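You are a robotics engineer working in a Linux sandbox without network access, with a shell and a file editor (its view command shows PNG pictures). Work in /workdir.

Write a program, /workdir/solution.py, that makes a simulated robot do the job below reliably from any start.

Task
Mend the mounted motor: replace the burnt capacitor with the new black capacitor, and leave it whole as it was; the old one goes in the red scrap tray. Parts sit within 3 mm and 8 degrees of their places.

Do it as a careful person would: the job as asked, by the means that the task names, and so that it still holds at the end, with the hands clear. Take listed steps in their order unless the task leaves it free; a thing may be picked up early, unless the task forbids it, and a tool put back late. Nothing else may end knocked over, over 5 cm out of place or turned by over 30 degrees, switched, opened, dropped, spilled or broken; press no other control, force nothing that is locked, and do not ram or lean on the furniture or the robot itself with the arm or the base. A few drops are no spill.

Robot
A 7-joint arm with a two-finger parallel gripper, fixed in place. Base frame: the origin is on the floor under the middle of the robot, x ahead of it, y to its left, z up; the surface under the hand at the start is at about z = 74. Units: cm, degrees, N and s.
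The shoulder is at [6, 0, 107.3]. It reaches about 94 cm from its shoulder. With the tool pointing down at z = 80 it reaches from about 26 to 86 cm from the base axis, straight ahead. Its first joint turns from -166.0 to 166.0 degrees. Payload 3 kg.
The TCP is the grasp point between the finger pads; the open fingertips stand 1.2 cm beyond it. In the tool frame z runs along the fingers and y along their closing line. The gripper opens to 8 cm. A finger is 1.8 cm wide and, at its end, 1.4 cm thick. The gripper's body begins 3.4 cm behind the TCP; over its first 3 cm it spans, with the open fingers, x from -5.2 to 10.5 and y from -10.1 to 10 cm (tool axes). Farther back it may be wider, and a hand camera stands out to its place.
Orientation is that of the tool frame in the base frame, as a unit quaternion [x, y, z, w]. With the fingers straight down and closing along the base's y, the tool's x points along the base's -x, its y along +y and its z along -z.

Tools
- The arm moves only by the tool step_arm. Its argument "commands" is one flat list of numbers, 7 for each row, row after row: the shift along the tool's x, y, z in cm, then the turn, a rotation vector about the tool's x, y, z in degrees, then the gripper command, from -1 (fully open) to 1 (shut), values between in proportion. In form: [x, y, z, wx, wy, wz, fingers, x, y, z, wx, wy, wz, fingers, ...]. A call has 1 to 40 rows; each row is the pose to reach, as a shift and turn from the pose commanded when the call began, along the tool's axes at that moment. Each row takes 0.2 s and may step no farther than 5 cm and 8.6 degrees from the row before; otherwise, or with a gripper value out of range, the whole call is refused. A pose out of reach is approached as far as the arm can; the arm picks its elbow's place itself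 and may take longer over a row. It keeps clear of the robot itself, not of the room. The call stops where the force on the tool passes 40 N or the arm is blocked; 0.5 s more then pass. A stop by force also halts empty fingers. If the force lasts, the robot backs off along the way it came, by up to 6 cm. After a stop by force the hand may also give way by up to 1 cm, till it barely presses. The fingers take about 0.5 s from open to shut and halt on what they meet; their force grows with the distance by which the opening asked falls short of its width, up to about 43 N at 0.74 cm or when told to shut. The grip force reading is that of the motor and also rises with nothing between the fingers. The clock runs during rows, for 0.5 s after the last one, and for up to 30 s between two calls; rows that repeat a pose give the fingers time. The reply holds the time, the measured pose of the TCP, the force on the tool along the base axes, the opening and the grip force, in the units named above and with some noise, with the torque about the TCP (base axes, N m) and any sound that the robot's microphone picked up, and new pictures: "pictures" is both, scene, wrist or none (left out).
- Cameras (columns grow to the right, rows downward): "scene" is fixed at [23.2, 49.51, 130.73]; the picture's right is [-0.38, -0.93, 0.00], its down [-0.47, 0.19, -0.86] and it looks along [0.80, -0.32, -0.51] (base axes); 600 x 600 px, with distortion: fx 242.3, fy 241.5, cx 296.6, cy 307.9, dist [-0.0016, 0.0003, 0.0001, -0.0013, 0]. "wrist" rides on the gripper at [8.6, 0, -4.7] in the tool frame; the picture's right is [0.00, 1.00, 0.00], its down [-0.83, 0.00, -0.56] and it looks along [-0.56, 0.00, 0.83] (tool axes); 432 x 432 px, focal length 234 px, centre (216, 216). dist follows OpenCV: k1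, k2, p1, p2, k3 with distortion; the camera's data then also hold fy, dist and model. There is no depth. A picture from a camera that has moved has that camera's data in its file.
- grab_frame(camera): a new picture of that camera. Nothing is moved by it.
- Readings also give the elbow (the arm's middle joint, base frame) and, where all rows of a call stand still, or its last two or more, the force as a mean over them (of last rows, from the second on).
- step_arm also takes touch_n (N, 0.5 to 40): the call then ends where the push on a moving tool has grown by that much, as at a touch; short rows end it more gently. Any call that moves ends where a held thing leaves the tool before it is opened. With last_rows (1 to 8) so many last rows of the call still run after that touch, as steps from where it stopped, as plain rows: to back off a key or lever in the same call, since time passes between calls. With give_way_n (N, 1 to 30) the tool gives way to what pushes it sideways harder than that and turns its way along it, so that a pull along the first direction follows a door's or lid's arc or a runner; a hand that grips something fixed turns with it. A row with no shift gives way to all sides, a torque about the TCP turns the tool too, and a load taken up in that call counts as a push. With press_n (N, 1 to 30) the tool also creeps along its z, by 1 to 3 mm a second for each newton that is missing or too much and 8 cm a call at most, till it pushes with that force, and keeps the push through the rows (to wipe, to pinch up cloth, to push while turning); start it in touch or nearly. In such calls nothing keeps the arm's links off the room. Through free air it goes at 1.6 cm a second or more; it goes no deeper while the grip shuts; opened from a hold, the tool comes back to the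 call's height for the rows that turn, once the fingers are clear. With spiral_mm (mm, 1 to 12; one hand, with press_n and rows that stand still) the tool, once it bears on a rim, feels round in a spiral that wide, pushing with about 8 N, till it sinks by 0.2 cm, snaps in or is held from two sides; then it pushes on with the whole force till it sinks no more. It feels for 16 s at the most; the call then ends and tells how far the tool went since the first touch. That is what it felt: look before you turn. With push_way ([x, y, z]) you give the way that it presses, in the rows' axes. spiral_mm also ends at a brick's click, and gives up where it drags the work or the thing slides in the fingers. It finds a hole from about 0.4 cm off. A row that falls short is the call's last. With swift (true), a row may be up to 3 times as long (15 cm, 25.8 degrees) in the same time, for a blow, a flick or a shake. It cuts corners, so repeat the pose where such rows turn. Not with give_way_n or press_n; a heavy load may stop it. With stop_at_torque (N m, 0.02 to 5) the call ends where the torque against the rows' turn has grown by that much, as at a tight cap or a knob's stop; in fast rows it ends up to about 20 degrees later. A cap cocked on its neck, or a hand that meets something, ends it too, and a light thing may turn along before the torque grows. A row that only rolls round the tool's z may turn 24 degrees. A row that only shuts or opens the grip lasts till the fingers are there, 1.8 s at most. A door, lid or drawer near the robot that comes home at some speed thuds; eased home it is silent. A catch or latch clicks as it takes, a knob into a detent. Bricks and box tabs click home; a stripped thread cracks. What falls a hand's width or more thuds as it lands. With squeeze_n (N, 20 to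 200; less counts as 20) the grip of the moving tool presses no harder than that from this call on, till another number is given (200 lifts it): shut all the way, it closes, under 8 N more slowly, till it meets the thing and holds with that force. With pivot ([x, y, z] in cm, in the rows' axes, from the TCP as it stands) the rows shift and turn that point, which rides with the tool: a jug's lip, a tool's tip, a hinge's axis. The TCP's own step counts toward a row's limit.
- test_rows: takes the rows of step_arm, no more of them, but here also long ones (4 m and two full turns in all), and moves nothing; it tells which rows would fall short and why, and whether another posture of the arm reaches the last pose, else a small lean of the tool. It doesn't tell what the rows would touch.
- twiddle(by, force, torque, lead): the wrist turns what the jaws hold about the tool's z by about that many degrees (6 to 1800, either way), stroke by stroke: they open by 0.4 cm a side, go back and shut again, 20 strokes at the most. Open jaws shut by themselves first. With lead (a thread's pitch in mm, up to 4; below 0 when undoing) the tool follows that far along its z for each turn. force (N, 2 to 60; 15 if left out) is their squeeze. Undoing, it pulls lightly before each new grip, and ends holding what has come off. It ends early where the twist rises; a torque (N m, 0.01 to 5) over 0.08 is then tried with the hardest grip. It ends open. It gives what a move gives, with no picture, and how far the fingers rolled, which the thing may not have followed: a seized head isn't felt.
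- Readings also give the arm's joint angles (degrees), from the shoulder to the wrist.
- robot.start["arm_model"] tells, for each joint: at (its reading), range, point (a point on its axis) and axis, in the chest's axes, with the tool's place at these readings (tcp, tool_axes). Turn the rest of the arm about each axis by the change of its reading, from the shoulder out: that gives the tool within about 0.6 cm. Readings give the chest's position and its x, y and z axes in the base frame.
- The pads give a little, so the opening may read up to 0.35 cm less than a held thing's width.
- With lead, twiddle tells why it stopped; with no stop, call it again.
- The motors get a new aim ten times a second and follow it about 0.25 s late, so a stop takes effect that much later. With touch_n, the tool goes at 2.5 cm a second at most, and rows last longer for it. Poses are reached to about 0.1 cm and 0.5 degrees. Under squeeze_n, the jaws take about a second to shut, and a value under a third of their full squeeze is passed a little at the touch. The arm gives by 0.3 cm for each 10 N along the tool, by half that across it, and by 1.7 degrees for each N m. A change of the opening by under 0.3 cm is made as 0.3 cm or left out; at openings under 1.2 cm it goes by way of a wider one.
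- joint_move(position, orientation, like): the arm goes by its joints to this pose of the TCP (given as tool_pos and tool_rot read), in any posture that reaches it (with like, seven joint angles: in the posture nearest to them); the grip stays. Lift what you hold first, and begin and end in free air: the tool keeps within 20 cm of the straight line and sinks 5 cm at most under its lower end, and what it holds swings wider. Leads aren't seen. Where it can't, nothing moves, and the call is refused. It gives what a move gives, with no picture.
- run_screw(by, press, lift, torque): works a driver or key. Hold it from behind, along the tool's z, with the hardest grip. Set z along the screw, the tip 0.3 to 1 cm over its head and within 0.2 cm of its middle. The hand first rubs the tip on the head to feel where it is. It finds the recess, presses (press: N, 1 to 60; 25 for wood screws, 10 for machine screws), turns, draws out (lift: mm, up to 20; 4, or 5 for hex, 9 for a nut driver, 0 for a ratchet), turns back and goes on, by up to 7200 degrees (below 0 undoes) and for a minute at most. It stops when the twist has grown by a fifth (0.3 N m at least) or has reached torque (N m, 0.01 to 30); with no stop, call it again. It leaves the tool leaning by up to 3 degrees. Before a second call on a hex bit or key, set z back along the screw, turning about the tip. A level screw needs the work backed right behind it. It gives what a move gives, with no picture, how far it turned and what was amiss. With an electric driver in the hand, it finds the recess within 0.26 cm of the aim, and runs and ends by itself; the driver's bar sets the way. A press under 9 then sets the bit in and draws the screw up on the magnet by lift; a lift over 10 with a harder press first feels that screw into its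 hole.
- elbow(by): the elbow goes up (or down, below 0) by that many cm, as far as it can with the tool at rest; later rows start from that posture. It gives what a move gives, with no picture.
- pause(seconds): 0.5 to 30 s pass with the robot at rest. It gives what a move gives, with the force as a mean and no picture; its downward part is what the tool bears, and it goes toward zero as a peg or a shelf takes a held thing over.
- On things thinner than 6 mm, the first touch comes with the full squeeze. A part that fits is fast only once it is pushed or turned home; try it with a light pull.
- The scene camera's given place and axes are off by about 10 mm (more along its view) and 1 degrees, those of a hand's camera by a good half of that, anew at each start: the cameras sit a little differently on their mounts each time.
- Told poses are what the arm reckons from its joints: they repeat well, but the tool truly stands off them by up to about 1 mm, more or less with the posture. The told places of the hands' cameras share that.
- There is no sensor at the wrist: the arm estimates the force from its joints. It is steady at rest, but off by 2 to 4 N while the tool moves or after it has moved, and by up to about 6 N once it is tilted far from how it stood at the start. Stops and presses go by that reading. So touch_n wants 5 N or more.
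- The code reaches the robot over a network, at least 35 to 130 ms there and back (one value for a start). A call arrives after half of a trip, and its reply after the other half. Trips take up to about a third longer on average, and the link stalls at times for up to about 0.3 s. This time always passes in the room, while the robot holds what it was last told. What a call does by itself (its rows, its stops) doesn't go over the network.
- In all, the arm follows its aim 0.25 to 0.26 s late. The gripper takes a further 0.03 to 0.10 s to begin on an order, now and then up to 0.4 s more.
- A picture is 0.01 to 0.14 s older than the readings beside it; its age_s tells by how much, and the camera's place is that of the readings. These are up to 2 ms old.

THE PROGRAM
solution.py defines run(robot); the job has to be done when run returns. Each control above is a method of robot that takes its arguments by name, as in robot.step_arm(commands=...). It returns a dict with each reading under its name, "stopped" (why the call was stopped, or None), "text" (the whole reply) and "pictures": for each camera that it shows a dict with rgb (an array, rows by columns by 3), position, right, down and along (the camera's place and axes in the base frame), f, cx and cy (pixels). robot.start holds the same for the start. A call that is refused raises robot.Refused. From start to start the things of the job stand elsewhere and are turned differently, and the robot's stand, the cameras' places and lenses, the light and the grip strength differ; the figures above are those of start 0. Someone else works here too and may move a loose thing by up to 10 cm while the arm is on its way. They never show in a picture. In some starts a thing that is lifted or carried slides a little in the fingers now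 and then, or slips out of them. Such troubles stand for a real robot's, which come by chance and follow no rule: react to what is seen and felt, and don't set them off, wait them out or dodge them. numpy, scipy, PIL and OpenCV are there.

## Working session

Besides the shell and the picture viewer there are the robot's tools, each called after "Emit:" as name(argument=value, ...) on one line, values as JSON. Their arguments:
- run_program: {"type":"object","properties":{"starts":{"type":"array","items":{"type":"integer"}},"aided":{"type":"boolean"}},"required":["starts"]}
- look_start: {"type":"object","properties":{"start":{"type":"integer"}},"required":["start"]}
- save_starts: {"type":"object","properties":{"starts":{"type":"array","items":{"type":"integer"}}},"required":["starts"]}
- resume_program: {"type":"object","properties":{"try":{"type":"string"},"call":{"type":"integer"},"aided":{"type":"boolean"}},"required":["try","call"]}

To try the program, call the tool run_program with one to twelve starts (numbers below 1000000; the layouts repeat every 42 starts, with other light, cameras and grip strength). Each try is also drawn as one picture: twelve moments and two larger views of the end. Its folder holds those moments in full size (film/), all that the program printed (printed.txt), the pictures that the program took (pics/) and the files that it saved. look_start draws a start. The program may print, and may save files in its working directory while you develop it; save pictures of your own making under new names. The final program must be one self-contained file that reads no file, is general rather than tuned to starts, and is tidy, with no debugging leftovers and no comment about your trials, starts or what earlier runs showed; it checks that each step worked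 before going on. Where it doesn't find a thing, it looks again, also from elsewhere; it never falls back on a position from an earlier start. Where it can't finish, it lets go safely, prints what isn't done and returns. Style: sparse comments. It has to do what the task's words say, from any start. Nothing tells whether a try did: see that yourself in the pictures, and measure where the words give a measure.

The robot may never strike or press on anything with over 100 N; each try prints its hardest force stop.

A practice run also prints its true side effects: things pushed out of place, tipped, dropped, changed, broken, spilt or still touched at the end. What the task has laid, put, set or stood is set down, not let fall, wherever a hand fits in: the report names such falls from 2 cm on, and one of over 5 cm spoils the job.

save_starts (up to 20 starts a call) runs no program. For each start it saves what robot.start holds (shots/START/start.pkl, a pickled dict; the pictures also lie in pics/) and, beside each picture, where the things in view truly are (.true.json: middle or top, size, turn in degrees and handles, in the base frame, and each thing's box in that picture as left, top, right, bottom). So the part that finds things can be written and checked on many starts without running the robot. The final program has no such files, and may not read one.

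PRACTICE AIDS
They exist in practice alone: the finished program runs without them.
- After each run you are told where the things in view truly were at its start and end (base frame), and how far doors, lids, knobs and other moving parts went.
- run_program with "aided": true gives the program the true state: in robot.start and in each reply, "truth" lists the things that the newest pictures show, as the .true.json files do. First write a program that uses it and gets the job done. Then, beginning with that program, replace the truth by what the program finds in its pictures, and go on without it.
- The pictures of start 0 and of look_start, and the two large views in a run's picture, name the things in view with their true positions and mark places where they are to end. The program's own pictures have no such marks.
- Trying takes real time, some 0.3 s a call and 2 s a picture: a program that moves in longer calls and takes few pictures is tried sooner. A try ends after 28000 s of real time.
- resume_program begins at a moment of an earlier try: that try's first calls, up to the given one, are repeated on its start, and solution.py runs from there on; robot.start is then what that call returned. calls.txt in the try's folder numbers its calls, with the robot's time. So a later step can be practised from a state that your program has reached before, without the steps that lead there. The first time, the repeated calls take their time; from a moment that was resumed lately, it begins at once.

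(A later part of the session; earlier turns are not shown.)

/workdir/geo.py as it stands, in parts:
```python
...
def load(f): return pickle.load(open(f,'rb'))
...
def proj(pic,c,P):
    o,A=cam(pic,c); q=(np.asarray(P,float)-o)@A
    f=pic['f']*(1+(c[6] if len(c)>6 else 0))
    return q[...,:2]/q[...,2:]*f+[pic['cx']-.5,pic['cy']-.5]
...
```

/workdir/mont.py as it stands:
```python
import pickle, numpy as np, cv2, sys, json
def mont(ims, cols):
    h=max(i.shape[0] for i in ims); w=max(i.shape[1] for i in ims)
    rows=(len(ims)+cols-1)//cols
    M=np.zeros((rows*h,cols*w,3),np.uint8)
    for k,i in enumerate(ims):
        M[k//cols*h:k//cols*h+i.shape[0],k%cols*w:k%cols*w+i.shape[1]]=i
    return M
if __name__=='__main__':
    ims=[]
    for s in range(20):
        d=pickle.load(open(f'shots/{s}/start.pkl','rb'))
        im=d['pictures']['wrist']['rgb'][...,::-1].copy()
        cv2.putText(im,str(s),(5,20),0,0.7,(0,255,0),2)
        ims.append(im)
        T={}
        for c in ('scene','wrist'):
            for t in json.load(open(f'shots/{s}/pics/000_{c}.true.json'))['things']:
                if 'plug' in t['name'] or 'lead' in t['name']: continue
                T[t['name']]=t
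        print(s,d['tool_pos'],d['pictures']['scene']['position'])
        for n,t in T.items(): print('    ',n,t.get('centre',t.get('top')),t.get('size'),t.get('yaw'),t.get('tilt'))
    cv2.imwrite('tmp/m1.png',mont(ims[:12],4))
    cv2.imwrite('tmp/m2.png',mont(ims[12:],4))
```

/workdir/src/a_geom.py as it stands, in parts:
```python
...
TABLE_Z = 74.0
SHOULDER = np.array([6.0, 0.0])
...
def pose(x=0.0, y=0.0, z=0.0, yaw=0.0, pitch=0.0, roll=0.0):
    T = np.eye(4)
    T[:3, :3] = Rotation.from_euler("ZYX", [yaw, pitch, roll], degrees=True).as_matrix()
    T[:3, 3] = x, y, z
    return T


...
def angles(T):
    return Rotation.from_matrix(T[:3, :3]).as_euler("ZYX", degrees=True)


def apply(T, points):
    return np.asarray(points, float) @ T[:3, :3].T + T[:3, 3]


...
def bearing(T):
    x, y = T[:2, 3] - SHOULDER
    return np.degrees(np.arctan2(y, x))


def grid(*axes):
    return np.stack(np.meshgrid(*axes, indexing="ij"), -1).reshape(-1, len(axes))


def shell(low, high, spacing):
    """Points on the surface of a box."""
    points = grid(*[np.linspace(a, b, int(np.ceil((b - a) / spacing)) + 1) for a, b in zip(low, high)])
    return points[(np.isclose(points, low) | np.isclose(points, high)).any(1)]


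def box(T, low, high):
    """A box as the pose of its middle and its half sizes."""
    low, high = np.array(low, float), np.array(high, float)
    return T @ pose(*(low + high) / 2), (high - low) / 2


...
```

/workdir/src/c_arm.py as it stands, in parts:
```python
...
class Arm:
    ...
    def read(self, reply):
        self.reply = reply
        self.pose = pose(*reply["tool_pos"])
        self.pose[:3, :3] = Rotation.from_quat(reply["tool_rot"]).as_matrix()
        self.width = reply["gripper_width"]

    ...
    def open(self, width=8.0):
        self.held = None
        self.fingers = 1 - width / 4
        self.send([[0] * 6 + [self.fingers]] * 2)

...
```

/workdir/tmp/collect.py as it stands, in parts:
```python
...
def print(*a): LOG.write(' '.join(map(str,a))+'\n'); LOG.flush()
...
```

View /workdir/tmp/v.png

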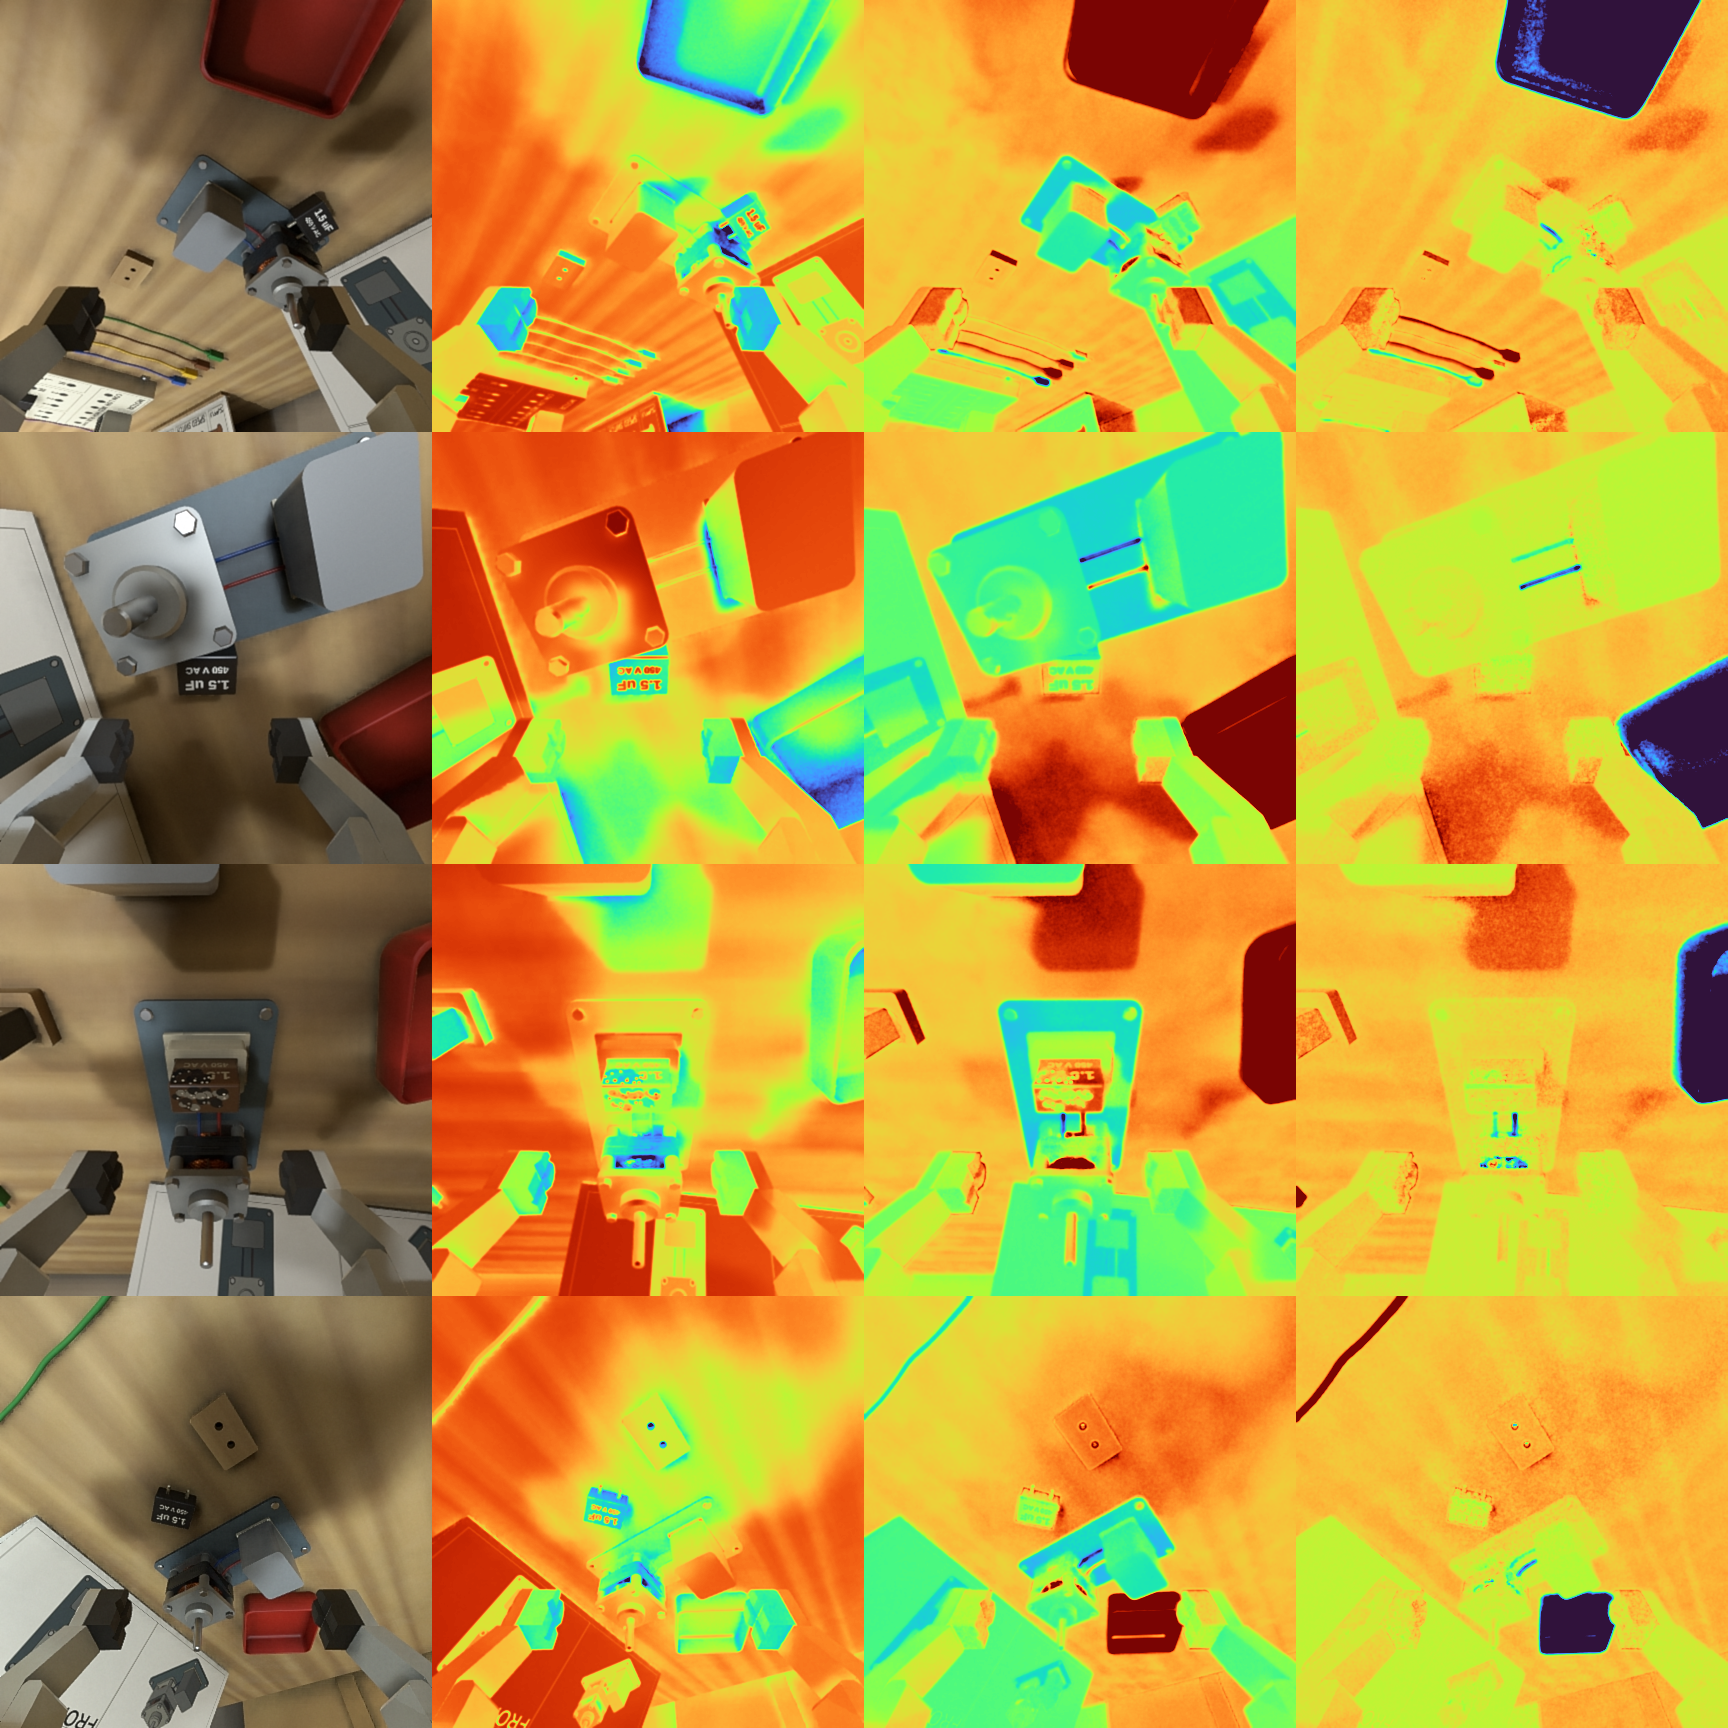

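```bash
cd /workdir && cat > tmp/t5.py <<'E'
import pickle,numpy as np,cv2,sys,glob,json
sys.path.insert(0,'.')
exec(open('src/a_geom.py').read())
from mont import mont
from geo import proj
zs=set()
for s in range(32):
    d=pickle.load(open(f'shots/{s}/start.pkl','rb')); p=d['pictures']['wrist']
    T=pose(*d['tool_pos']); T[:3,:3]=Rotation.from_quat(d['tool_rot']).as_matrix()
    C=np.eye(4); C[:3]=np.c_[p['right'],p['down'],p['along'],p['position']]
    M=inv(T)@C
    th={}
    for c in ('scene','wrist'):
        for t in json.load(open(f'shots/{s}/pics/000_{c}.true.json'))['things']: th[t['name']]=t
    c=th.get('grey capacitor cover',{}).get('centre')
    if s<32: print(s,np.round(M[:3,3],2),np.round(M[:3,2],3),c,d['chest position'] if 'chest position' in d else '')
print(p['right'],d.keys(),[n for n in th if 'lead' not in n and 'plug' not in n])
d=pickle.load(open(f'runs/013_start19/log.pkl','rb'))
ims=[]
for n in ('surveyD','tiltheld'):
    e=[e for e in d['log'] if e['name']==n][0]
    im=cv2.resize(e['pic']['rgb'][...,::-1],None,fx=2,fy=2)
    for sg in (1,-1):
        h=e['w']/2
        P=np.array([[x,sg*(h+y),z] for z,X,Y in ((1.2,.9,1.4),(-1,1,1.6),(-3.4,1.05,2.6)) for x in (-X,X) for y in (0,Y)])
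        uv=proj(e['pic'],np.zeros(6),apply(e['tool'],P))
        for k,q in enumerate(uv): cv2.circle(im,tuple((q*2+.5).round().astype(int).tolist()),3,[(0,0,255),(0,255,0),(255,0,0)][k//4],-1)
    ims.append(im)
cv2.imwrite('tmp/v.png',mont(ims,2))
E
python tmp/t5.py
```

```text
0 [ 8.53  0.03 -4.7 ] [-0.562 -0.001  0.827] [60.7, 34.0, 77.2] [-0.01, 0.0, 107.31]
1 [ 8.57 -0.03 -4.75] [-0.562 -0.002  0.827] [60.7, 29.0, 77.2] [0.0, -0.01, 107.3]
2 [ 8.59  0.03 -4.72] [-0.562 -0.002  0.827] [60.7, 34.0, 77.2] [0.0, -0.0, 107.29]
3 [ 8.61  0.04 -4.72] [-0.562 -0.     0.827] [60.7, 39.0, 77.2] [-0.01, -0.01, 107.3]
4 [ 8.53  0.01 -4.73] [-0.564 -0.     0.826] [65.7, 34.0, 77.2] [-0.0, -0.0, 107.3]
5 [ 8.6  -0.08 -4.7 ] [-0.56   0.     0.828] [60.7, 34.0, 77.2] [0.0, 0.0, 107.28]
6 [ 8.58  0.08 -4.71] [-0.561 -0.002  0.828] [70.7, 34.0, 77.2] [-0.0, 0.0, 107.29]
7 [ 8.49 -0.   -4.71] [-0.563 -0.002  0.826] [60.7, 34.0, 77.2] [0.02, 0.02, 107.3]
8 [ 8.62 -0.04 -4.69] [-0.561 -0.     0.828] [60.7, 24.0, 77.2] [-0.0, 0.0, 107.3]
9 [ 8.55 -0.05 -4.7 ] [-0.562 -0.     0.827] [65.7, 24.0, 77.2] [0.02, 0.01, 107.31]
10 [ 8.54  0.04 -4.72] [-0.562  0.     0.827] [60.7, 39.0, 77.2] [-0.0, 0.01, 107.3]
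11 [ 8.67  0.04 -4.73] [-0.562  0.     0.827] [60.7, 34.0, 77.2] [-0.01, 0.0, 107.31]
12 [ 8.56  0.03 -4.72] [-0.562  0.     0.827] [60.7, 29.0, 77.2] [-0.0, 0.0, 107.3]
13 [ 8.57  0.04 -4.71] [-0.564 -0.001  0.826] [60.7, 34.0, 77.2] [-0.01, -0.01, 107.3]
14 [ 8.56 -0.07 -4.71] [-0.562  0.002  0.827] [60.7, 39.0, 77.2] [-0.0, 0.01, 107.3]
15 [ 8.53 -0.   -4.7 ] [-0.563  0.     0.826] [65.7, 29.0, 77.2] [0.0, -0.01, 107.3]
16 [ 8.56 -0.06 -4.73] [-0.561  0.     0.828] [65.7, 29.0, 77.2] [0.02, 0.0, 107.29]
17 [ 8.5   0.   -4.71] [-0.562 -0.001  0.827] [67.0, -33.0, 77.2] [0.01, -0.0, 107.3]
18 [ 8.56  0.06 -4.68] [-0.563 -0.     0.827] [60.7, 34.0, 77.2] [-0.01, 0.01, 107.29]
19 [ 8.64 -0.07 -4.72] [-0.562 -0.001  0.827] [60.7, 24.0, 77.2] [-0.01, -0.01, 107.31]
20 [ 8.52  0.03 -4.7 ] [-0.564  0.001  0.826] [60.7, 34.0, 77.2] [-0.01, -0.0, 107.31]
21 [ 8.64 -0.01 -4.7 ] [-0.563 -0.001  0.827] [70.7, 29.0, 77.2] [0.01, 0.0, 107.3]
22 [ 8.55 -0.06 -4.74] [-0.562 -0.002  0.827] [33.0, 59.9, 77.2] [0.0, 0.0, 107.29]
23 [ 8.52  0.06 -4.7 ] [-0.563 -0.     0.826] [60.7, 29.0, 77.2] [-0.01, 0.01, 107.29]
24 [ 8.61  0.07 -4.69] [-0.564  0.     0.826] [70.7, 24.0, 77.2] [-0.0, 0.01, 107.3]
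25 [ 8.55 -0.04 -4.72] [-0.561 -0.     0.828] [60.7, 24.0, 77.2] [-0.02, -0.01, 107.31]
26 [ 8.49 -0.03 -4.7 ] [-0.562 -0.002  0.827] [60.7, 34.0, 77.2] [-0.0, 0.02, 107.32]
27 [ 8.54  0.04 -4.7 ] [-0.562 -0.     0.827] [60.7, 29.0, 77.2] [-0.01, 0.01, 107.31]
28 [ 8.51  0.04 -4.71] [-0.563 -0.001  0.826] [70.7, 24.0, 77.2] [-0.01, -0.01, 107.3]
29 [ 8.62  0.03 -4.7 ] [-0.563 -0.001  0.826] [70.7, 29.0, 77.2] [0.01, -0.01, 107.29]
30 [ 8.56 -0.07 -4.72] [-0.562  0.001  0.828] [65.7, 29.0, 77.2] [-0.02, -0.02, 107.31]
31 [ 8.49 -0.01 -4.74] [-0.563 -0.     0.827] [65.7, 34.0, 77.2] [-0.01, -0.02, 107.3]
[-2.4e-03  1.0e+00 -8.0e-04] dict_keys(['stopped', 'text', 't', 'tool_pos', 'tool_rot', 'ft_force', 'torque', 'gripper_width', 'finger_force', 'joint angles', 'elbow', 'chest position', 'chest axes', 'pictures', 'arm_model']) ['new black capacitor', 'grey capacitor cover', 'scrap tray']
```

View /workdir/tmp/v.png

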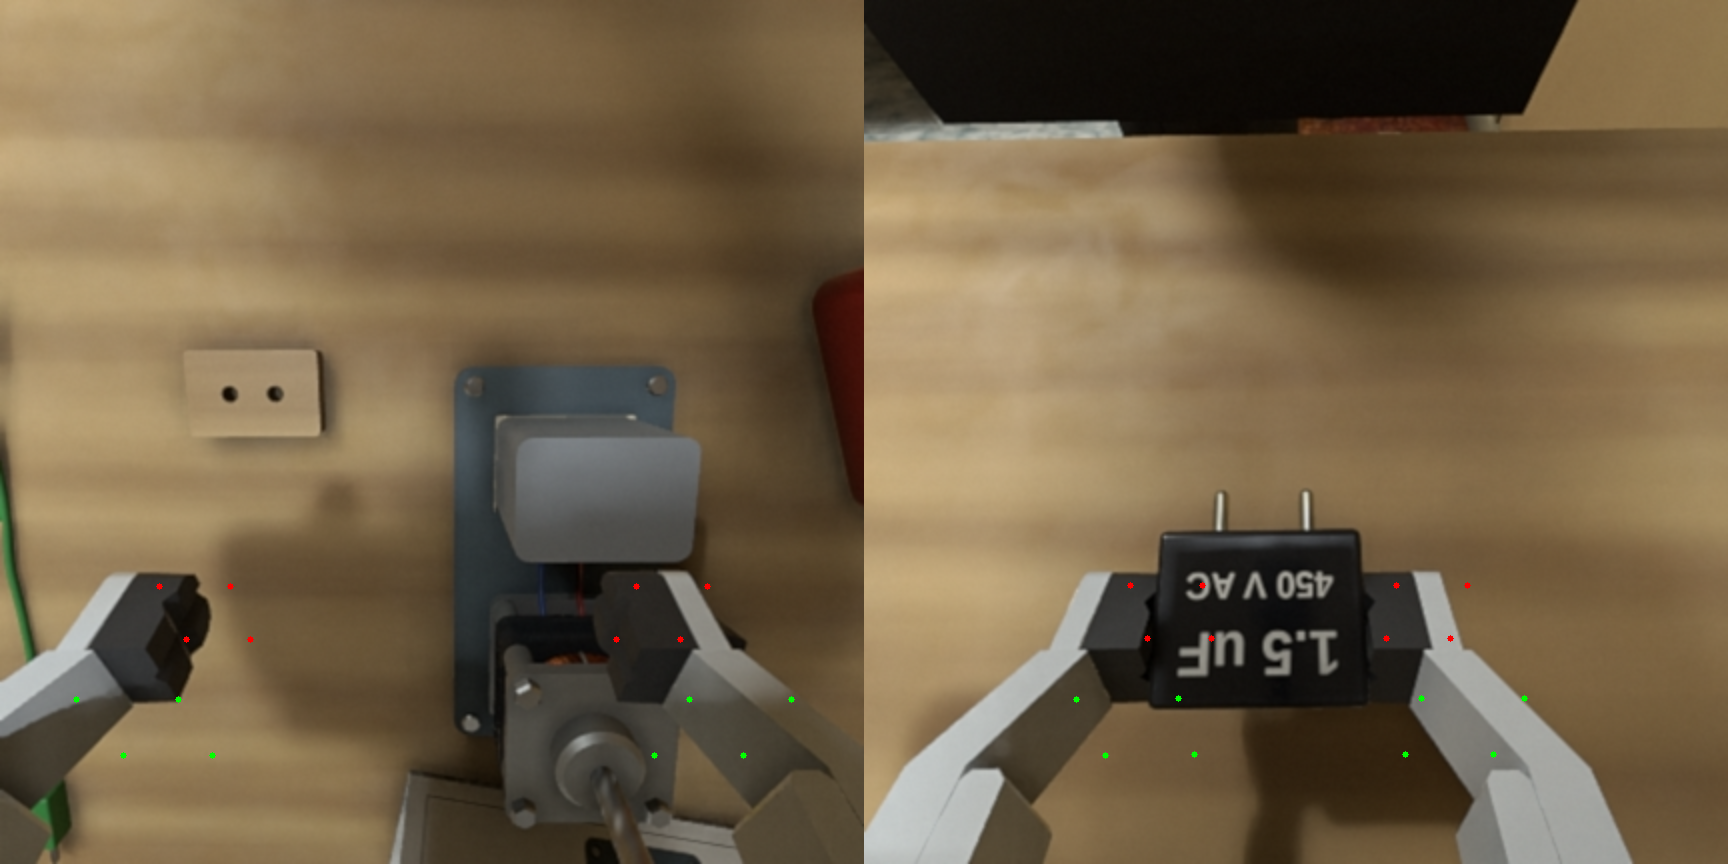

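```bash
cd /workdir && cat > tmp/t6.py <<'E'
import pickle,numpy as np,glob
exec(open('src/a_geom.py').read())
for r in ['013_start19','013_start17','013_start4','013_start11','012_start8']:
    d=pickle.load(open(f'runs/{r}/log.pkl','rb')); X=[]
    for e in d['log']:
        p=e['pic']; C=np.eye(4); C[:3]=np.c_[p['right'],p['down'],p['along'],p['position']]
        M=inv(e['tool'])@C; X.append(np.r_[M[:3,3],np.degrees(M[:3,2][:2]),np.degrees(M[0,0])])
    X=np.array(X); print(r,np.round(X.mean(0),3),np.round(X.std(0),3))
    if r=='013_start19':
        for e,x in zip(d['log'][:22],X): print('   ',e['name'],np.round(x,2))
E
python tmp/t6.py
```

```text
013_start19 [ 8.6060e+00 -2.7000e-02 -4.7190e+00 -3.2206e+01 -7.8000e-02 -4.8000e-02] [0.024 0.031 0.018 0.037 0.051 0.041]
    surveyA [ 8.590e+00 -3.000e-02 -4.720e+00 -3.223e+01 -6.000e-02  1.000e-02]
    surveyB [ 8.620e+00  3.000e-02 -4.730e+00 -3.219e+01 -1.300e-01 -1.100e-01]
    surveyC [  8.54  -0.05  -4.71 -32.26  -0.05  -0.05]
    surveyD [ 8.600e+00 -1.000e-02 -4.700e+00 -3.224e+01 -7.000e-02 -6.000e-02]
    caphigh [  8.62   0.06  -4.69 -32.17  -0.05  -0.09]
    caphover [ 8.650e+00  3.000e-02 -4.700e+00 -3.217e+01  5.000e-02 -2.000e-02]
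    capat [ 8.610e+00  3.000e-02 -4.700e+00 -3.222e+01 -2.000e-02 -5.000e-02]
    capheld [ 8.610e+00  1.000e-02 -4.710e+00 -3.222e+01  1.000e-02 -3.000e-02]
    laid [ 8.590e+00 -3.000e-02 -4.730e+00 -3.213e+01 -1.600e-01 -1.100e-01]
    tilthover [  8.58  -0.04  -4.68 -32.26  -0.09  -0.04]
    tiltat [ 8.580e+00 -4.000e-02 -4.700e+00 -3.225e+01 -1.000e-02 -1.100e-01]
    tiltheld [ 8.560e+00 -5.000e-02 -4.700e+00 -3.223e+01 -1.000e-02 -1.000e-01]
    blockhover [  8.63  -0.07  -4.76 -32.13  -0.1   -0.04]
    blockhover2 [ 8.600e+00 -3.000e-02 -4.720e+00 -3.222e+01 -3.000e-02  2.000e-02]
    blockdone [ 8.610e+00 -2.000e-02 -4.710e+00 -3.223e+01 -7.000e-02 -6.000e-02]
    coverhover [ 8.520e+00  2.000e-02 -4.730e+00 -3.223e+01 -8.000e-02 -6.000e-02]
    covergrip [ 8.620e+00 -6.000e-02 -4.740e+00 -3.219e+01 -7.000e-02 -3.000e-02]
    coverheld [ 8.630e+00 -1.000e-02 -4.710e+00 -3.221e+01 -1.900e-01 -1.100e-01]
    parked [ 8.620e+00 -5.000e-02 -4.700e+00 -3.224e+01 -1.100e-01 -3.000e-02]
    oldhover [ 8.610e+00 -1.000e-02 -4.710e+00 -3.223e+01 -9.000e-02 -6.000e-02]
    oldgrip [  8.59  -0.06  -4.73 -32.21  -0.11  -0.07]
    oldheld [ 8.60e+00 -3.00e-02 -4.72e+00 -3.22e+01 -1.50e-01 -9.00e-02]
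013_start17 [  8.544   0.045  -4.711 -32.205  -0.072  -0.053] [0.027 0.029 0.023 0.04  0.04  0.045]
013_start4 [ 8.537e+00 -7.000e-03 -4.720e+00 -3.227e+01 -3.100e-02 -2.400e-02] [0.03  0.027 0.018 0.052 0.046 0.047]
013_start11 [ 8.6410e+00  1.4000e-02 -4.7040e+00 -3.2203e+01  5.6000e-02  1.4300e-01] [0.031 0.028 0.024 0.039 0.062 0.048]
012_start8 [ 8.6140e+00 -5.3000e-02 -4.7110e+00 -3.2141e+01  1.6000e-02  2.9000e-02] [0.025 0.028 0.023 0.035 0.056 0.046]
```

```bash
cd /workdir && cat > src/b_view.py <<'E'
def ramp(value, zero, one):
    return np.clip((value - zero) / (one - zero), 0, 1)


def lookup(image, pixels):
    """Reads an image between its pixels; outside it reads zero."""
    flat = np.ascontiguousarray(pixels, np.float32).reshape(-1, *pixels.shape[-2:])
    parts = [cv2.remap(image, flat[k:k + 30000], None, cv2.INTER_LINEAR) for k in range(0, len(flat), 30000)]
    return np.concatenate(parts).reshape(pixels.shape[:-1] + image.shape[2:])


def blur(image, sigma):
    return cv2.GaussianBlur(image, (0, 0), sigma)


class View:
    """A wrist picture, with its colours taken relative to the wood of the table."""

    def __init__(self, picture, tool, width, mount):
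        self.tool, self.width, self.mount = tool, width, mount
        self.told = pose(*picture["position"])
        self.told[:3, :3] = Rotation.from_matrix(np.c_[picture["right"], picture["down"], picture["along"]]).as_matrix()
        self.focal, self.centre = picture["f"], np.float32([picture["cx"] - 0.5, picture["cy"] - 0.5])
        self.rgb = picture["rgb"].astype(np.float32)
        red, green, blue = np.log(blur(self.rgb, 0.7) + 4).transpose(2, 0, 1)
        light, warm, green = (red + green + blue) / 3, red - blue, green - (red + blue) / 2
        wood = (abs(warm - 0.7) < 0.38) & (abs(green - 0.11) < 0.09) & (light > 3.7)
        lit = wood & (light >= np.median(light[wood])) if wood.sum() > 500 else light >= np.median(light)
        self.light, self.warm, self.green = (c - np.median(c[lit]) for c in (light, warm, green))
        self.pale = 0.3 * np.maximum(-self.light - 0.2, 0) - self.warm
        self.plain = self.rgb / np.median(self.rgb[lit], 0)
        self.clear = 1 - self.cover([(inv(self.camera) @ tool @ T, half + 0.15) for T, half in finger_boxes(width)])
        self.wood = self.clear * ramp(abs(self.pale), 0.35, 0.2) * ramp(abs(self.green - 0.02), 0.16, 0.1)

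    @property
    def camera(self):
        return self.told @ self.mount

    def pixels(self, local):
        return local[..., :2] / np.maximum(local[..., 2:], 0.01) * self.focal + self.centre

    def project(self, points):
        return self.pixels(apply(inv(self.camera), points))

    def cover(self, boxes):
        """The pixels that boxes, given in the camera's frame, take up."""
        mask = np.zeros(self.light.shape, np.float32)
        for T, half in boxes:
            corners = apply(T, shell(-half, half, 99))
            if corners[:, 2].min() > 0.5:
                cv2.fillConvexPoly(mask, cv2.convexHull(np.int32(np.round(self.pixels(corners)))), 1)
        return mask
E
cat >> src/a_geom.py <<'E'


def finger_boxes(width):
    """The fingers in the tool's frame: the pads' part, then the links that slope outward."""
    parts = [(0.0, 1.5, -1.1, 1.25), (1.0, 2.5, -2.0, -0.8), (1.5, 3.4, -3.4, -1.8)]
    return [box(pose(yaw=side), [-0.95, width / 2 + a, low], [0.95, width / 2 + b, high])
            for side in (0, 180) for a, b, low, high in parts]
E
cat > src/b2_bench.py <<'E'
def find_plate(views):
    """The likeliest place of the motor's plate: bluish, with wood all round."""
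    rim = np.array([[x, y, 0.4] for x, y, _ in shell([-3.4, -3.9, 0], [12.4, 3.9, 0], 1.0) if abs(x - 4.5) > 7 or abs(y) > 3.5])
    ring = np.array([[x, y, 0.0] for x, y, _ in shell([-5.2, -5.7, 0], [8, 5.7, 0], 1.0) if x < -5 or abs(y) > 5.5])
    best = 0.0, None
    for view in views:
        blue = blur(view.clear * ramp(view.warm, -0.5, -0.7), 1.5)
        spots = grid(np.arange(-20, 90.0), np.arange(-90, 90.0), [TABLE_Z])
        spots = spots[lookup(blur(blue, 12), view.project(spots)[:, None])[:, 0] > 0.1]
        for yaw in range(-80, 81, 5) if len(spots) else ():
            places = np.array([pose(*spot) for spot in spots])
            places[:, :3, :3] = Rotation.from_euler("z", yaw + bearing(places), degrees=True).as_matrix()
            score = lookup(blue, view.project(apply(places, rim))).mean(1)
            score *= lookup(view.wood, view.project(apply(places, ring))).mean(1)
            if score.max() > best[0]:
                best = score.max(), places[score.argmax()]
    return best
E
python - <<'E'
import re
s=open('/workdir/src/a_geom.py').read()
s=s.replace('''    return np.asarray(points, float) @ T[:3, :3].T + T[:3, 3]''','''    """Points moved by a pose, or by each pose of a stack."""
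    points = np.asarray(points)
    return points @ T[..., :3, :3].swapaxes(-1, -2) + (T[:, None, :3, 3] if T.ndim > 2 else T[:3, 3])''')
s=s.replace('''    x, y = T[:2, 3] - SHOULDER
''','''    x, y = (T[..., :2, 3] - SHOULDER).T
''')
open('/workdir/src/a_geom.py','w').write(s)
E
cat > dev.py <<'E'
import pickle,glob,json,sys,time,os
import numpy as np
from mont import mont
for f in sorted(glob.glob('/workdir/src/*.py')): exec(compile(open(f).read(),f,'exec'))
np.set_printoptions(suppress=True,linewidth=170,precision=3)
def truthB(s):
    th={}
    for c in ('scene','wrist'):
        for t in json.load(open(f'/workdir/shots/{s}/pics/000_{c}.true.json'))['things']: th[t['name']]=t
    c=th['grey capacitor cover']; return pose(c['centre'][0],c['centre'][1],74,c['yaw']+90),th
def toolpose(d):
    T=pose(*d['tool_pos']); T[:3,:3]=Rotation.from_quat(d['tool_rot']).as_matrix(); return T
def show(ims,cols,name='v'): cv2.imwrite(f'/workdir/tmp/{name}.png',mont(ims,cols))
def bgr(v,s=1): return cv2.resize(np.uint8(v.rgb[...,::-1]),None,fx=s,fy=s,interpolation=cv2.INTER_CUBIC)
def grey(x,lo=0,hi=1): return cv2.cvtColor(np.uint8(np.clip((x-lo)/(hi-lo),0,1)*255),cv2.COLOR_GRAY2BGR)
def dots(im,uv,s=1,col=(0,255,0),r=1):
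    for q in np.reshape(uv,(-1,2)):
        if np.all(abs(q)<3000): cv2.circle(im,tuple(np.round((q+.5)*s-.5).astype(int).tolist()),r,col,-1) if r else im.__setitem__(tuple(np.clip(np.round((q[::-1]+.5)*s-.5).astype(int),0,len(im)-1)),col)
    return im
RUNS=['012_start8']+[f'013_start{k}' for k in (19,4,11,22,17,6,26,14,10,1)]
def loadrun(r): return pickle.load(open(f'/workdir/runs/{r}/log.pkl','rb'))
E
cat > tmp/t7.py <<'E'
exec(open('/workdir/dev.py').read())
for s in range(32):
    d=pickle.load(open(f'shots/{s}/start.pkl','rb')); v=View(d['pictures']['wrist'],toolpose(d),8,np.eye(4))
    t=time.time(); sc,B=find_plate([v]); Bt,_=truthB(s)
    print(s,round(sc,2),None if B is None else (np.round((inv(Bt)@B)[:2,3],1),round(angles(inv(Bt)@B)[0],1)),round(time.time()-t,2))
E
PYTHONPATH=. python tmp/t7.py
```

```text
Traceback (most recent call last):
  File "/workdir/tmp/t7.py", line 1, in <module>
    exec(open('/workdir/dev.py').read())
    ~~~~^^^^^^^^^^^^^^^^^^^^^^^^^^^^^^^^
  File "<string>", line 3, in <module>
  File "/workdir/mont.py", line 1, in <module>
    import pickle, numpy as np, cv2, sys, json
ModuleNotFoundError: No module named 'cv2'
```

```bash
cd /workdir && echo $PYTHONPATH; sed -i '1i import sys; sys.path.insert(0,"/workdir")' dev.py && python tmp/t7.py
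```

```text
0 0.41 (array([0.3, 0. ]), np.float64(1.7)) 0.11
1 0.39 (array([0.3, 1. ]), np.float64(-1.4)) 0.08
2 0.39 (array([-0.7, -1. ]), np.float64(1.4)) 0.1
3 0.33 (array([0.3, 0. ]), np.float64(5.3)) 0.08
4 0.03 (array([ -3.7, -35. ]), np.float64(19.0)) 0.02
5 0.32 (array([1.3, 0. ]), np.float64(-3.7)) 0.1
6 0.28 (array([1.3, 0. ]), np.float64(2.3)) 0.08
7 0.17 (array([ 1.3, -5. ]), np.float64(-2.6)) 0.09
8 0.3 (array([ 0.3, -1. ]), np.float64(2.7)) 0.17
9 0.36 (array([ 1.3, -1. ]), np.float64(0.7)) 0.27
10 0.18 (array([1.3, 0. ]), np.float64(-0.1)) 0.1
11 0.29 (array([0.3, 1. ]), np.float64(-2.5)) 0.1
12 0.27 (array([0.3, 0. ]), np.float64(-2.2)) 0.1
13 0.34 (array([1.3, 1. ]), np.float64(2.0)) 0.17
14 0.42 (array([-0.7,  0. ]), np.float64(0.8)) 0.11
15 0.25 (array([0.3, 0. ]), np.float64(-4.2)) 0.19
16 0.24 (array([ 0.3, -1. ]), np.float64(5.0)) 0.07
17 0.28 (array([0.7, 0.7]), np.float64(-3.0)) 0.09
18 0.35 (array([0.3, 1. ]), np.float64(-2.5)) 0.08
19 0.39 (array([-0.7,  0. ]), np.float64(-1.0)) 0.13
20 0.35 (array([1.3, 1. ]), np.float64(2.0)) 0.11
21 0.35 (array([1.3, 0. ]), np.float64(-1.3)) 0.1
22 0.2 (array([0.1, 0.1]), np.float64(-4.2)) 0.11
23 0.34 (array([ 0.3, -1. ]), np.float64(2.0)) 0.1
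24 0.26 (array([1.3, 0. ]), np.float64(-0.0)) 0.17
25 0.47 (array([1.3, 0. ]), np.float64(-1.8)) 0.12
26 0.15 (array([ 0.3, -6. ]), np.float64(-3.0)) 0.08
27 0.36 (array([-0.7,  0. ]), np.float64(-1.8)) 0.14
28 0.36 (array([ 0.3, -1. ]), np.float64(4.5)) 0.12
29 0.31 (array([-0.7,  0. ]), np.float64(-0.6)) 0.09
30 0.34 (array([1.3, 0. ]), np.float64(5.4)) 0.09
31 0.09 (array([ 4.3, -7. ]), np.float64(-12.1)) 0.05
```

```bash
cd /workdir && cat >> src/b2_bench.py <<'E'


def ray_lengths(start, points, boxes):
    """Which share of the way from start to each point is free of the boxes."""
    share = np.ones(points.shape[:-1])
    for T, half in boxes:
        origin = apply(inv(T), start)
        way = apply(inv(T), points) - origin + 1e-9
        ends = (-half - origin) / way, (half - origin) / way
        enter, leave = np.minimum(*ends).max(-1), np.maximum(*ends).min(-1)
        share = np.where((enter < leave) & (enter > 0), np.minimum(share, enter), share)
    return share


def bench_marks():
    """Points on the plate's outline and on the rims of the block's holes, with their outward normals."""
    rows = [[x, 4.5 * side, 0.4, 0, side, 0, 0] for x in np.arange(-3, 12.1, 0.5) for side in (1, -1)]
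    rows += [[4.5 + 8.5 * side, y, 0.4, side, 0, 0, 0] for y in np.arange(-3.5, 3.6, 0.25) for side in (1, -1)]
    turn = np.radians(np.arange(0, 360, 30))
    rows += [[-3 + 0.33 * c, y + 0.33 * s, 1.1, c, s, 0, 1] for y in (-13.4, -11.6) for c, s in zip(np.cos(turn), np.sin(turn))]
    rows = np.array(rows)
    return rows[:, :3], rows[:, 3:6], rows[:, 6] > 0


def find_edges(image, pixels, normals, reach):
    """How far along each normal the image falls most steeply, and by how much."""
    steps = np.arange(-reach - 1, reach + 1.01, 0.25)
    profile = lookup(image, pixels[:, None] + normals[:, None] * steps[:, None])
    fall = profile[:, :-8] - profile[:, 8:]
    steps, peak = steps[4:-4], fall.argmax(1)
    weight = np.maximum(fall - 0.6 * fall.max(1, keepdims=True), 0) * (abs(steps - steps[peak, None]) < 2) + 1e-9
    return weight @ steps / weight.sum(1), fall.max(1)


def calibrate(views, bench):
    """Fits the bench's pose and the camera's seat on the hand to the edges in several views."""
    points, normals, hole = bench_marks()
    spread = np.array([1, 1, 1, 1, 1, 1, 3, 3, 0.1, 10, 0.02, 0.1, 0.1, 0.03])

    def unpack(p):
        marks = points + normals * np.where(hole, p[13], p[10])[:, None] + hole[:, None] * [p[11], p[12], 0]
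        return pose(*p[:6]), bench @ pose(*p[6:10]), marks

    def misfit(p):
        mount, frame, marks = unpack(p)
        errors = [((view.pixels(apply(inv(view.told @ mount) @ frame, marks[keep])) - target) * way).sum(1)
                  for view, keep, target, way in matches]
        return np.concatenate(errors + [0.3 * p / spread])

    p = np.zeros(14)
    for reach in (18, 12, 6, 3, 2, 1.5):
        mount, frame, marks = unpack(p)
        matches = []
        for view in views:
            local = inv(view.told @ mount) @ frame
            eye = inv(local)[:3, 3]
            pixels = view.pixels(apply(local, marks))
            along = view.pixels(apply(local, marks + 0.1 * np.cross(normals, [0, 0, 1]))) - pixels
            way = along[:, ::-1] * [1, -1] / norm(along, axis=1, keepdims=True)
            shift, fall = find_edges(blur(view.plain[..., 2] - view.plain[..., 0], 0.6), pixels, way, reach)
            shift[hole], fall[hole] = find_edges(-view.plain.mean(2), pixels[hole], way[hole], min(reach, 2.5))
            target = pixels + way * shift[:, None]
            keep = np.where(hole, reach < 6, ((eye - marks) * normals).sum(1) < 2) & (fall > 0.08)
            keep &= lookup(view.wood, (target + 4 * way)[:, None])[:, 0] > 0.5
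            keep &= lookup(view.clear, (target - 3 * way)[:, None])[:, 0] > 0.9
            keep &= ray_lengths(eye, marks, [box(np.eye(4), [-2.3, -3.1, 0.5], [2.3, 3.1, 5.8]),
                                             box(np.eye(4), [5.7, -3.3, 0.5], [12.3, 3.3, 6.0])]) > 0.99
            matches.append((view, keep, target[keep], way[keep]))
        p = least_squares(misfit, p, loss="cauchy", f_scale=max(reach / 5, 0.4), x_scale=spread).x
    good = abs(misfit(p)[:-14]) < 0.8
    in_holes = np.concatenate([hole[keep] for _, keep, _, _ in matches])
    calibrate.info = p, misfit(p)[:-14], matches
    return *unpack(p)[:2], (good & ~in_holes).sum(), (good & in_holes).sum()
E
cat > tmp/t8.py <<'E'
exec(open('/workdir/dev.py').read())
out={}; ims=[]
for r in RUNS:
    d=loadrun(r); V=[View(e['pic'],e['tool'],e['w'],np.eye(4)) for e in d['log'][:4]]
    t=time.time(); sc,B0=find_plate(V[:1]); m,B,n1,n2=calibrate(V,B0); p,res,ma=calibrate.info
    D=inv(d['B'])@B
    print(r,round(sc,2),n1,n2,len(res),'rms %.2f'%np.sqrt(np.mean(res[abs(res)<1]**2)),'B',np.round(D[:3,3],2),round(angles(D)[0],2),'mount',np.round(p[:6],2),np.round(p[10:],2),round(time.time()-t,1))
    out[r]=(m,B)
    if r in RUNS[1:3]:
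        for v,keep,tg,way in ma: ims.append(dots(bgr(v),tg,r=0))
pickle.dump(out,open('tmp/cal.pkl','wb')); show(ims,4)
E
python tmp/t8.py
```

```text
012_start8 0.4 119 96 219 rms 0.21 B [-0.17  0.04 -0.06] -0.16 mount [ 0.78  0.15 -0.03  0.71 -0.04 -0.3 ] [ 0.01  0.01 -0.01 -0.  ] 0.3
013_start19 0.33 46 0 46 rms 0.16 B [-4.95 -0.94 -0.  ] 2.56 mount [-0.01  0.11 -0.14 -0.05 -0.2   0.15] [-0.  0.  0.  0.] 0.3
013_start4 0.31 93 96 196 rms 0.25 B [0.11 0.03 0.04] -0.48 mount [ 0.59 -0.02 -0.2   0.64 -0.53 -0.27] [ 0.02 -0.01 -0.   -0.04] 0.3
013_start11 0.32 102 96 201 rms 0.23 B [-0.16  0.05 -0.05] -0.43 mount [ 0.49  0.    0.8   0.61 -0.98  0.46] [ 0.01  0.04 -0.04 -0.04] 0.3
013_start22 0.29 150 96 248 rms 0.21 B [-0.06 -0.03 -0.18] -0.95 mount [ 0.39  0.28 -0.96  0.89 -0.69 -0.  ] [ 0.01  0.01 -0.01 -0.03] 0.3
013_start17 0.41 142 96 240 rms 0.21 B [-0.    0.   -0.11] -0.52 mount [-0.23 -0.01 -0.67  0.74  0.37  0.29] [ 0.01  0.03 -0.03 -0.02] 0.3
013_start6 0.29 148 96 245 rms 0.24 B [-0.06  0.11 -0.12] -1.52 mount [ 0.47 -0.8   0.14  1.35 -0.12 -0.3 ] [ 0.02  0.03 -0.07 -0.04] 0.3
013_start26 0.17 57 8 68 rms 0.30 B [4.95 1.15 0.01] 0.41 mount [ 0.89  2.08  2.05 -0.16 -0.41  1.18] [ 0.01  0.02 -0.    0.49] 0.4
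013_start14 0.2 49 1 53 rms 0.39 B [ 4.65 -0.14 -0.  ] 0.65 mount [ 0.01  0.35 -0.3  -0.34 -0.26  1.83] [-0.  0. -0. -0.] 0.4
013_start10 0.19 108 48 157 rms 0.20 B [-0.24 -6.52  0.03] 0.11 mount [-6.88 -0.12 -0.49 -0.33  0.22  0.26] [-0.01  0.02  0.04 -0.02] 0.4
013_start1 0.29 148 96 245 rms 0.21 B [ 0.07 -0.01 -0.04] -0.75 mount [ 0.02  0.1   0.65  0.03 -0.74 -0.07] [-0.01  0.04  0.01 -0.03] 0.3
```

```bash
cd /workdir && cat > tmp/t9.py <<'E'
exec(open('/workdir/dev.py').read())
ims=[]
for r in ['013_start19','013_start26','013_start14','013_start10']:
    d=loadrun(r); e=d['log'][0]; v=View(e['pic'],e['tool'],e['w'],np.eye(4))
    sc,B=find_plate([v])
    ims+=[dots(bgr(v),v.project(apply(B,bench_marks()[0])),r=0),grey(v.clear*ramp(v.warm,-.5,-.7)),grey(v.wood),grey(v.pale,-.5,1.2)]
for r in RUNS: d=loadrun(r); print(r,angles(d['B'])[0],d['log'][0]['truth']['grey capacitor cover'])
show(ims,4)
E
python tmp/t9.py
```

```text
012_start8 0.0 {'name': 'grey capacitor cover', 'centre': [60.7, 24.0, 77.2], 'size': [5.6, 4.0, 4.7], 'yaw': -90.0, 'tilt': 0, 'foot_top_z': [74.8, 79.5]}
013_start19 0.0 {'name': 'grey capacitor cover', 'centre': [60.7, 24.0, 77.2], 'size': [5.6, 4.0, 4.7], 'yaw': -90.0, 'tilt': 0, 'foot_top_z': [74.8, 79.5]}
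013_start4 0.0 {'name': 'grey capacitor cover', 'centre': [65.7, 34.0, 77.2], 'size': [5.6, 4.0, 4.7], 'yaw': -90.0, 'tilt': 0, 'foot_top_z': [74.8, 79.5]}
013_start11 0.0 {'name': 'grey capacitor cover', 'centre': [60.7, 34.0, 77.2], 'size': [5.6, 4.0, 4.7], 'yaw': -90.0, 'tilt': 0, 'foot_top_z': [74.8, 79.5]}
013_start22 45.00000000000001 {'name': 'grey capacitor cover', 'centre': [33.0, 59.9, 77.2], 'size': [5.6, 4.0, 4.7], 'yaw': -45.0, 'tilt': 0, 'foot_top_z': [74.8, 79.5]}
013_start17 -45.00000000000001 {'name': 'grey capacitor cover', 'centre': [67.0, -33.0, 77.2], 'size': [5.6, 4.0, 4.7], 'yaw': -135.0, 'tilt': 0, 'foot_top_z': [74.8, 79.5]}
013_start6 0.0 {'name': 'grey capacitor cover', 'centre': [70.7, 34.0, 77.2], 'size': [5.6, 4.0, 4.7], 'yaw': -90.0, 'tilt': 0, 'foot_top_z': [74.8, 79.5]}
013_start26 0.0 {'name': 'grey capacitor cover', 'centre': [60.7, 34.0, 77.2], 'size': [5.6, 4.0, 4.7], 'yaw': -90.0, 'tilt': 0, 'foot_top_z': [74.8, 79.5]}
013_start14 0.0 {'name': 'grey capacitor cover', 'centre': [60.7, 39.0, 77.2], 'size': [5.6, 4.0, 4.7], 'yaw': -90.0, 'tilt': 0, 'foot_top_z': [74.8, 79.5]}
013_start10 0.0 {'name': 'grey capacitor cover', 'centre': [60.7, 39.0, 77.2], 'size': [5.6, 4.0, 4.7], 'yaw': -90.0, 'tilt': 0, 'foot_top_z': [74.8, 79.5]}
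013_start1 0.0 {'name': 'grey capacitor cover', 'centre': [60.7, 29.0, 77.2], 'size': [5.6, 4.0, 4.7], 'yaw': -90.0, 'tilt': 0, 'foot_top_z': [74.8, 79.5]}
```

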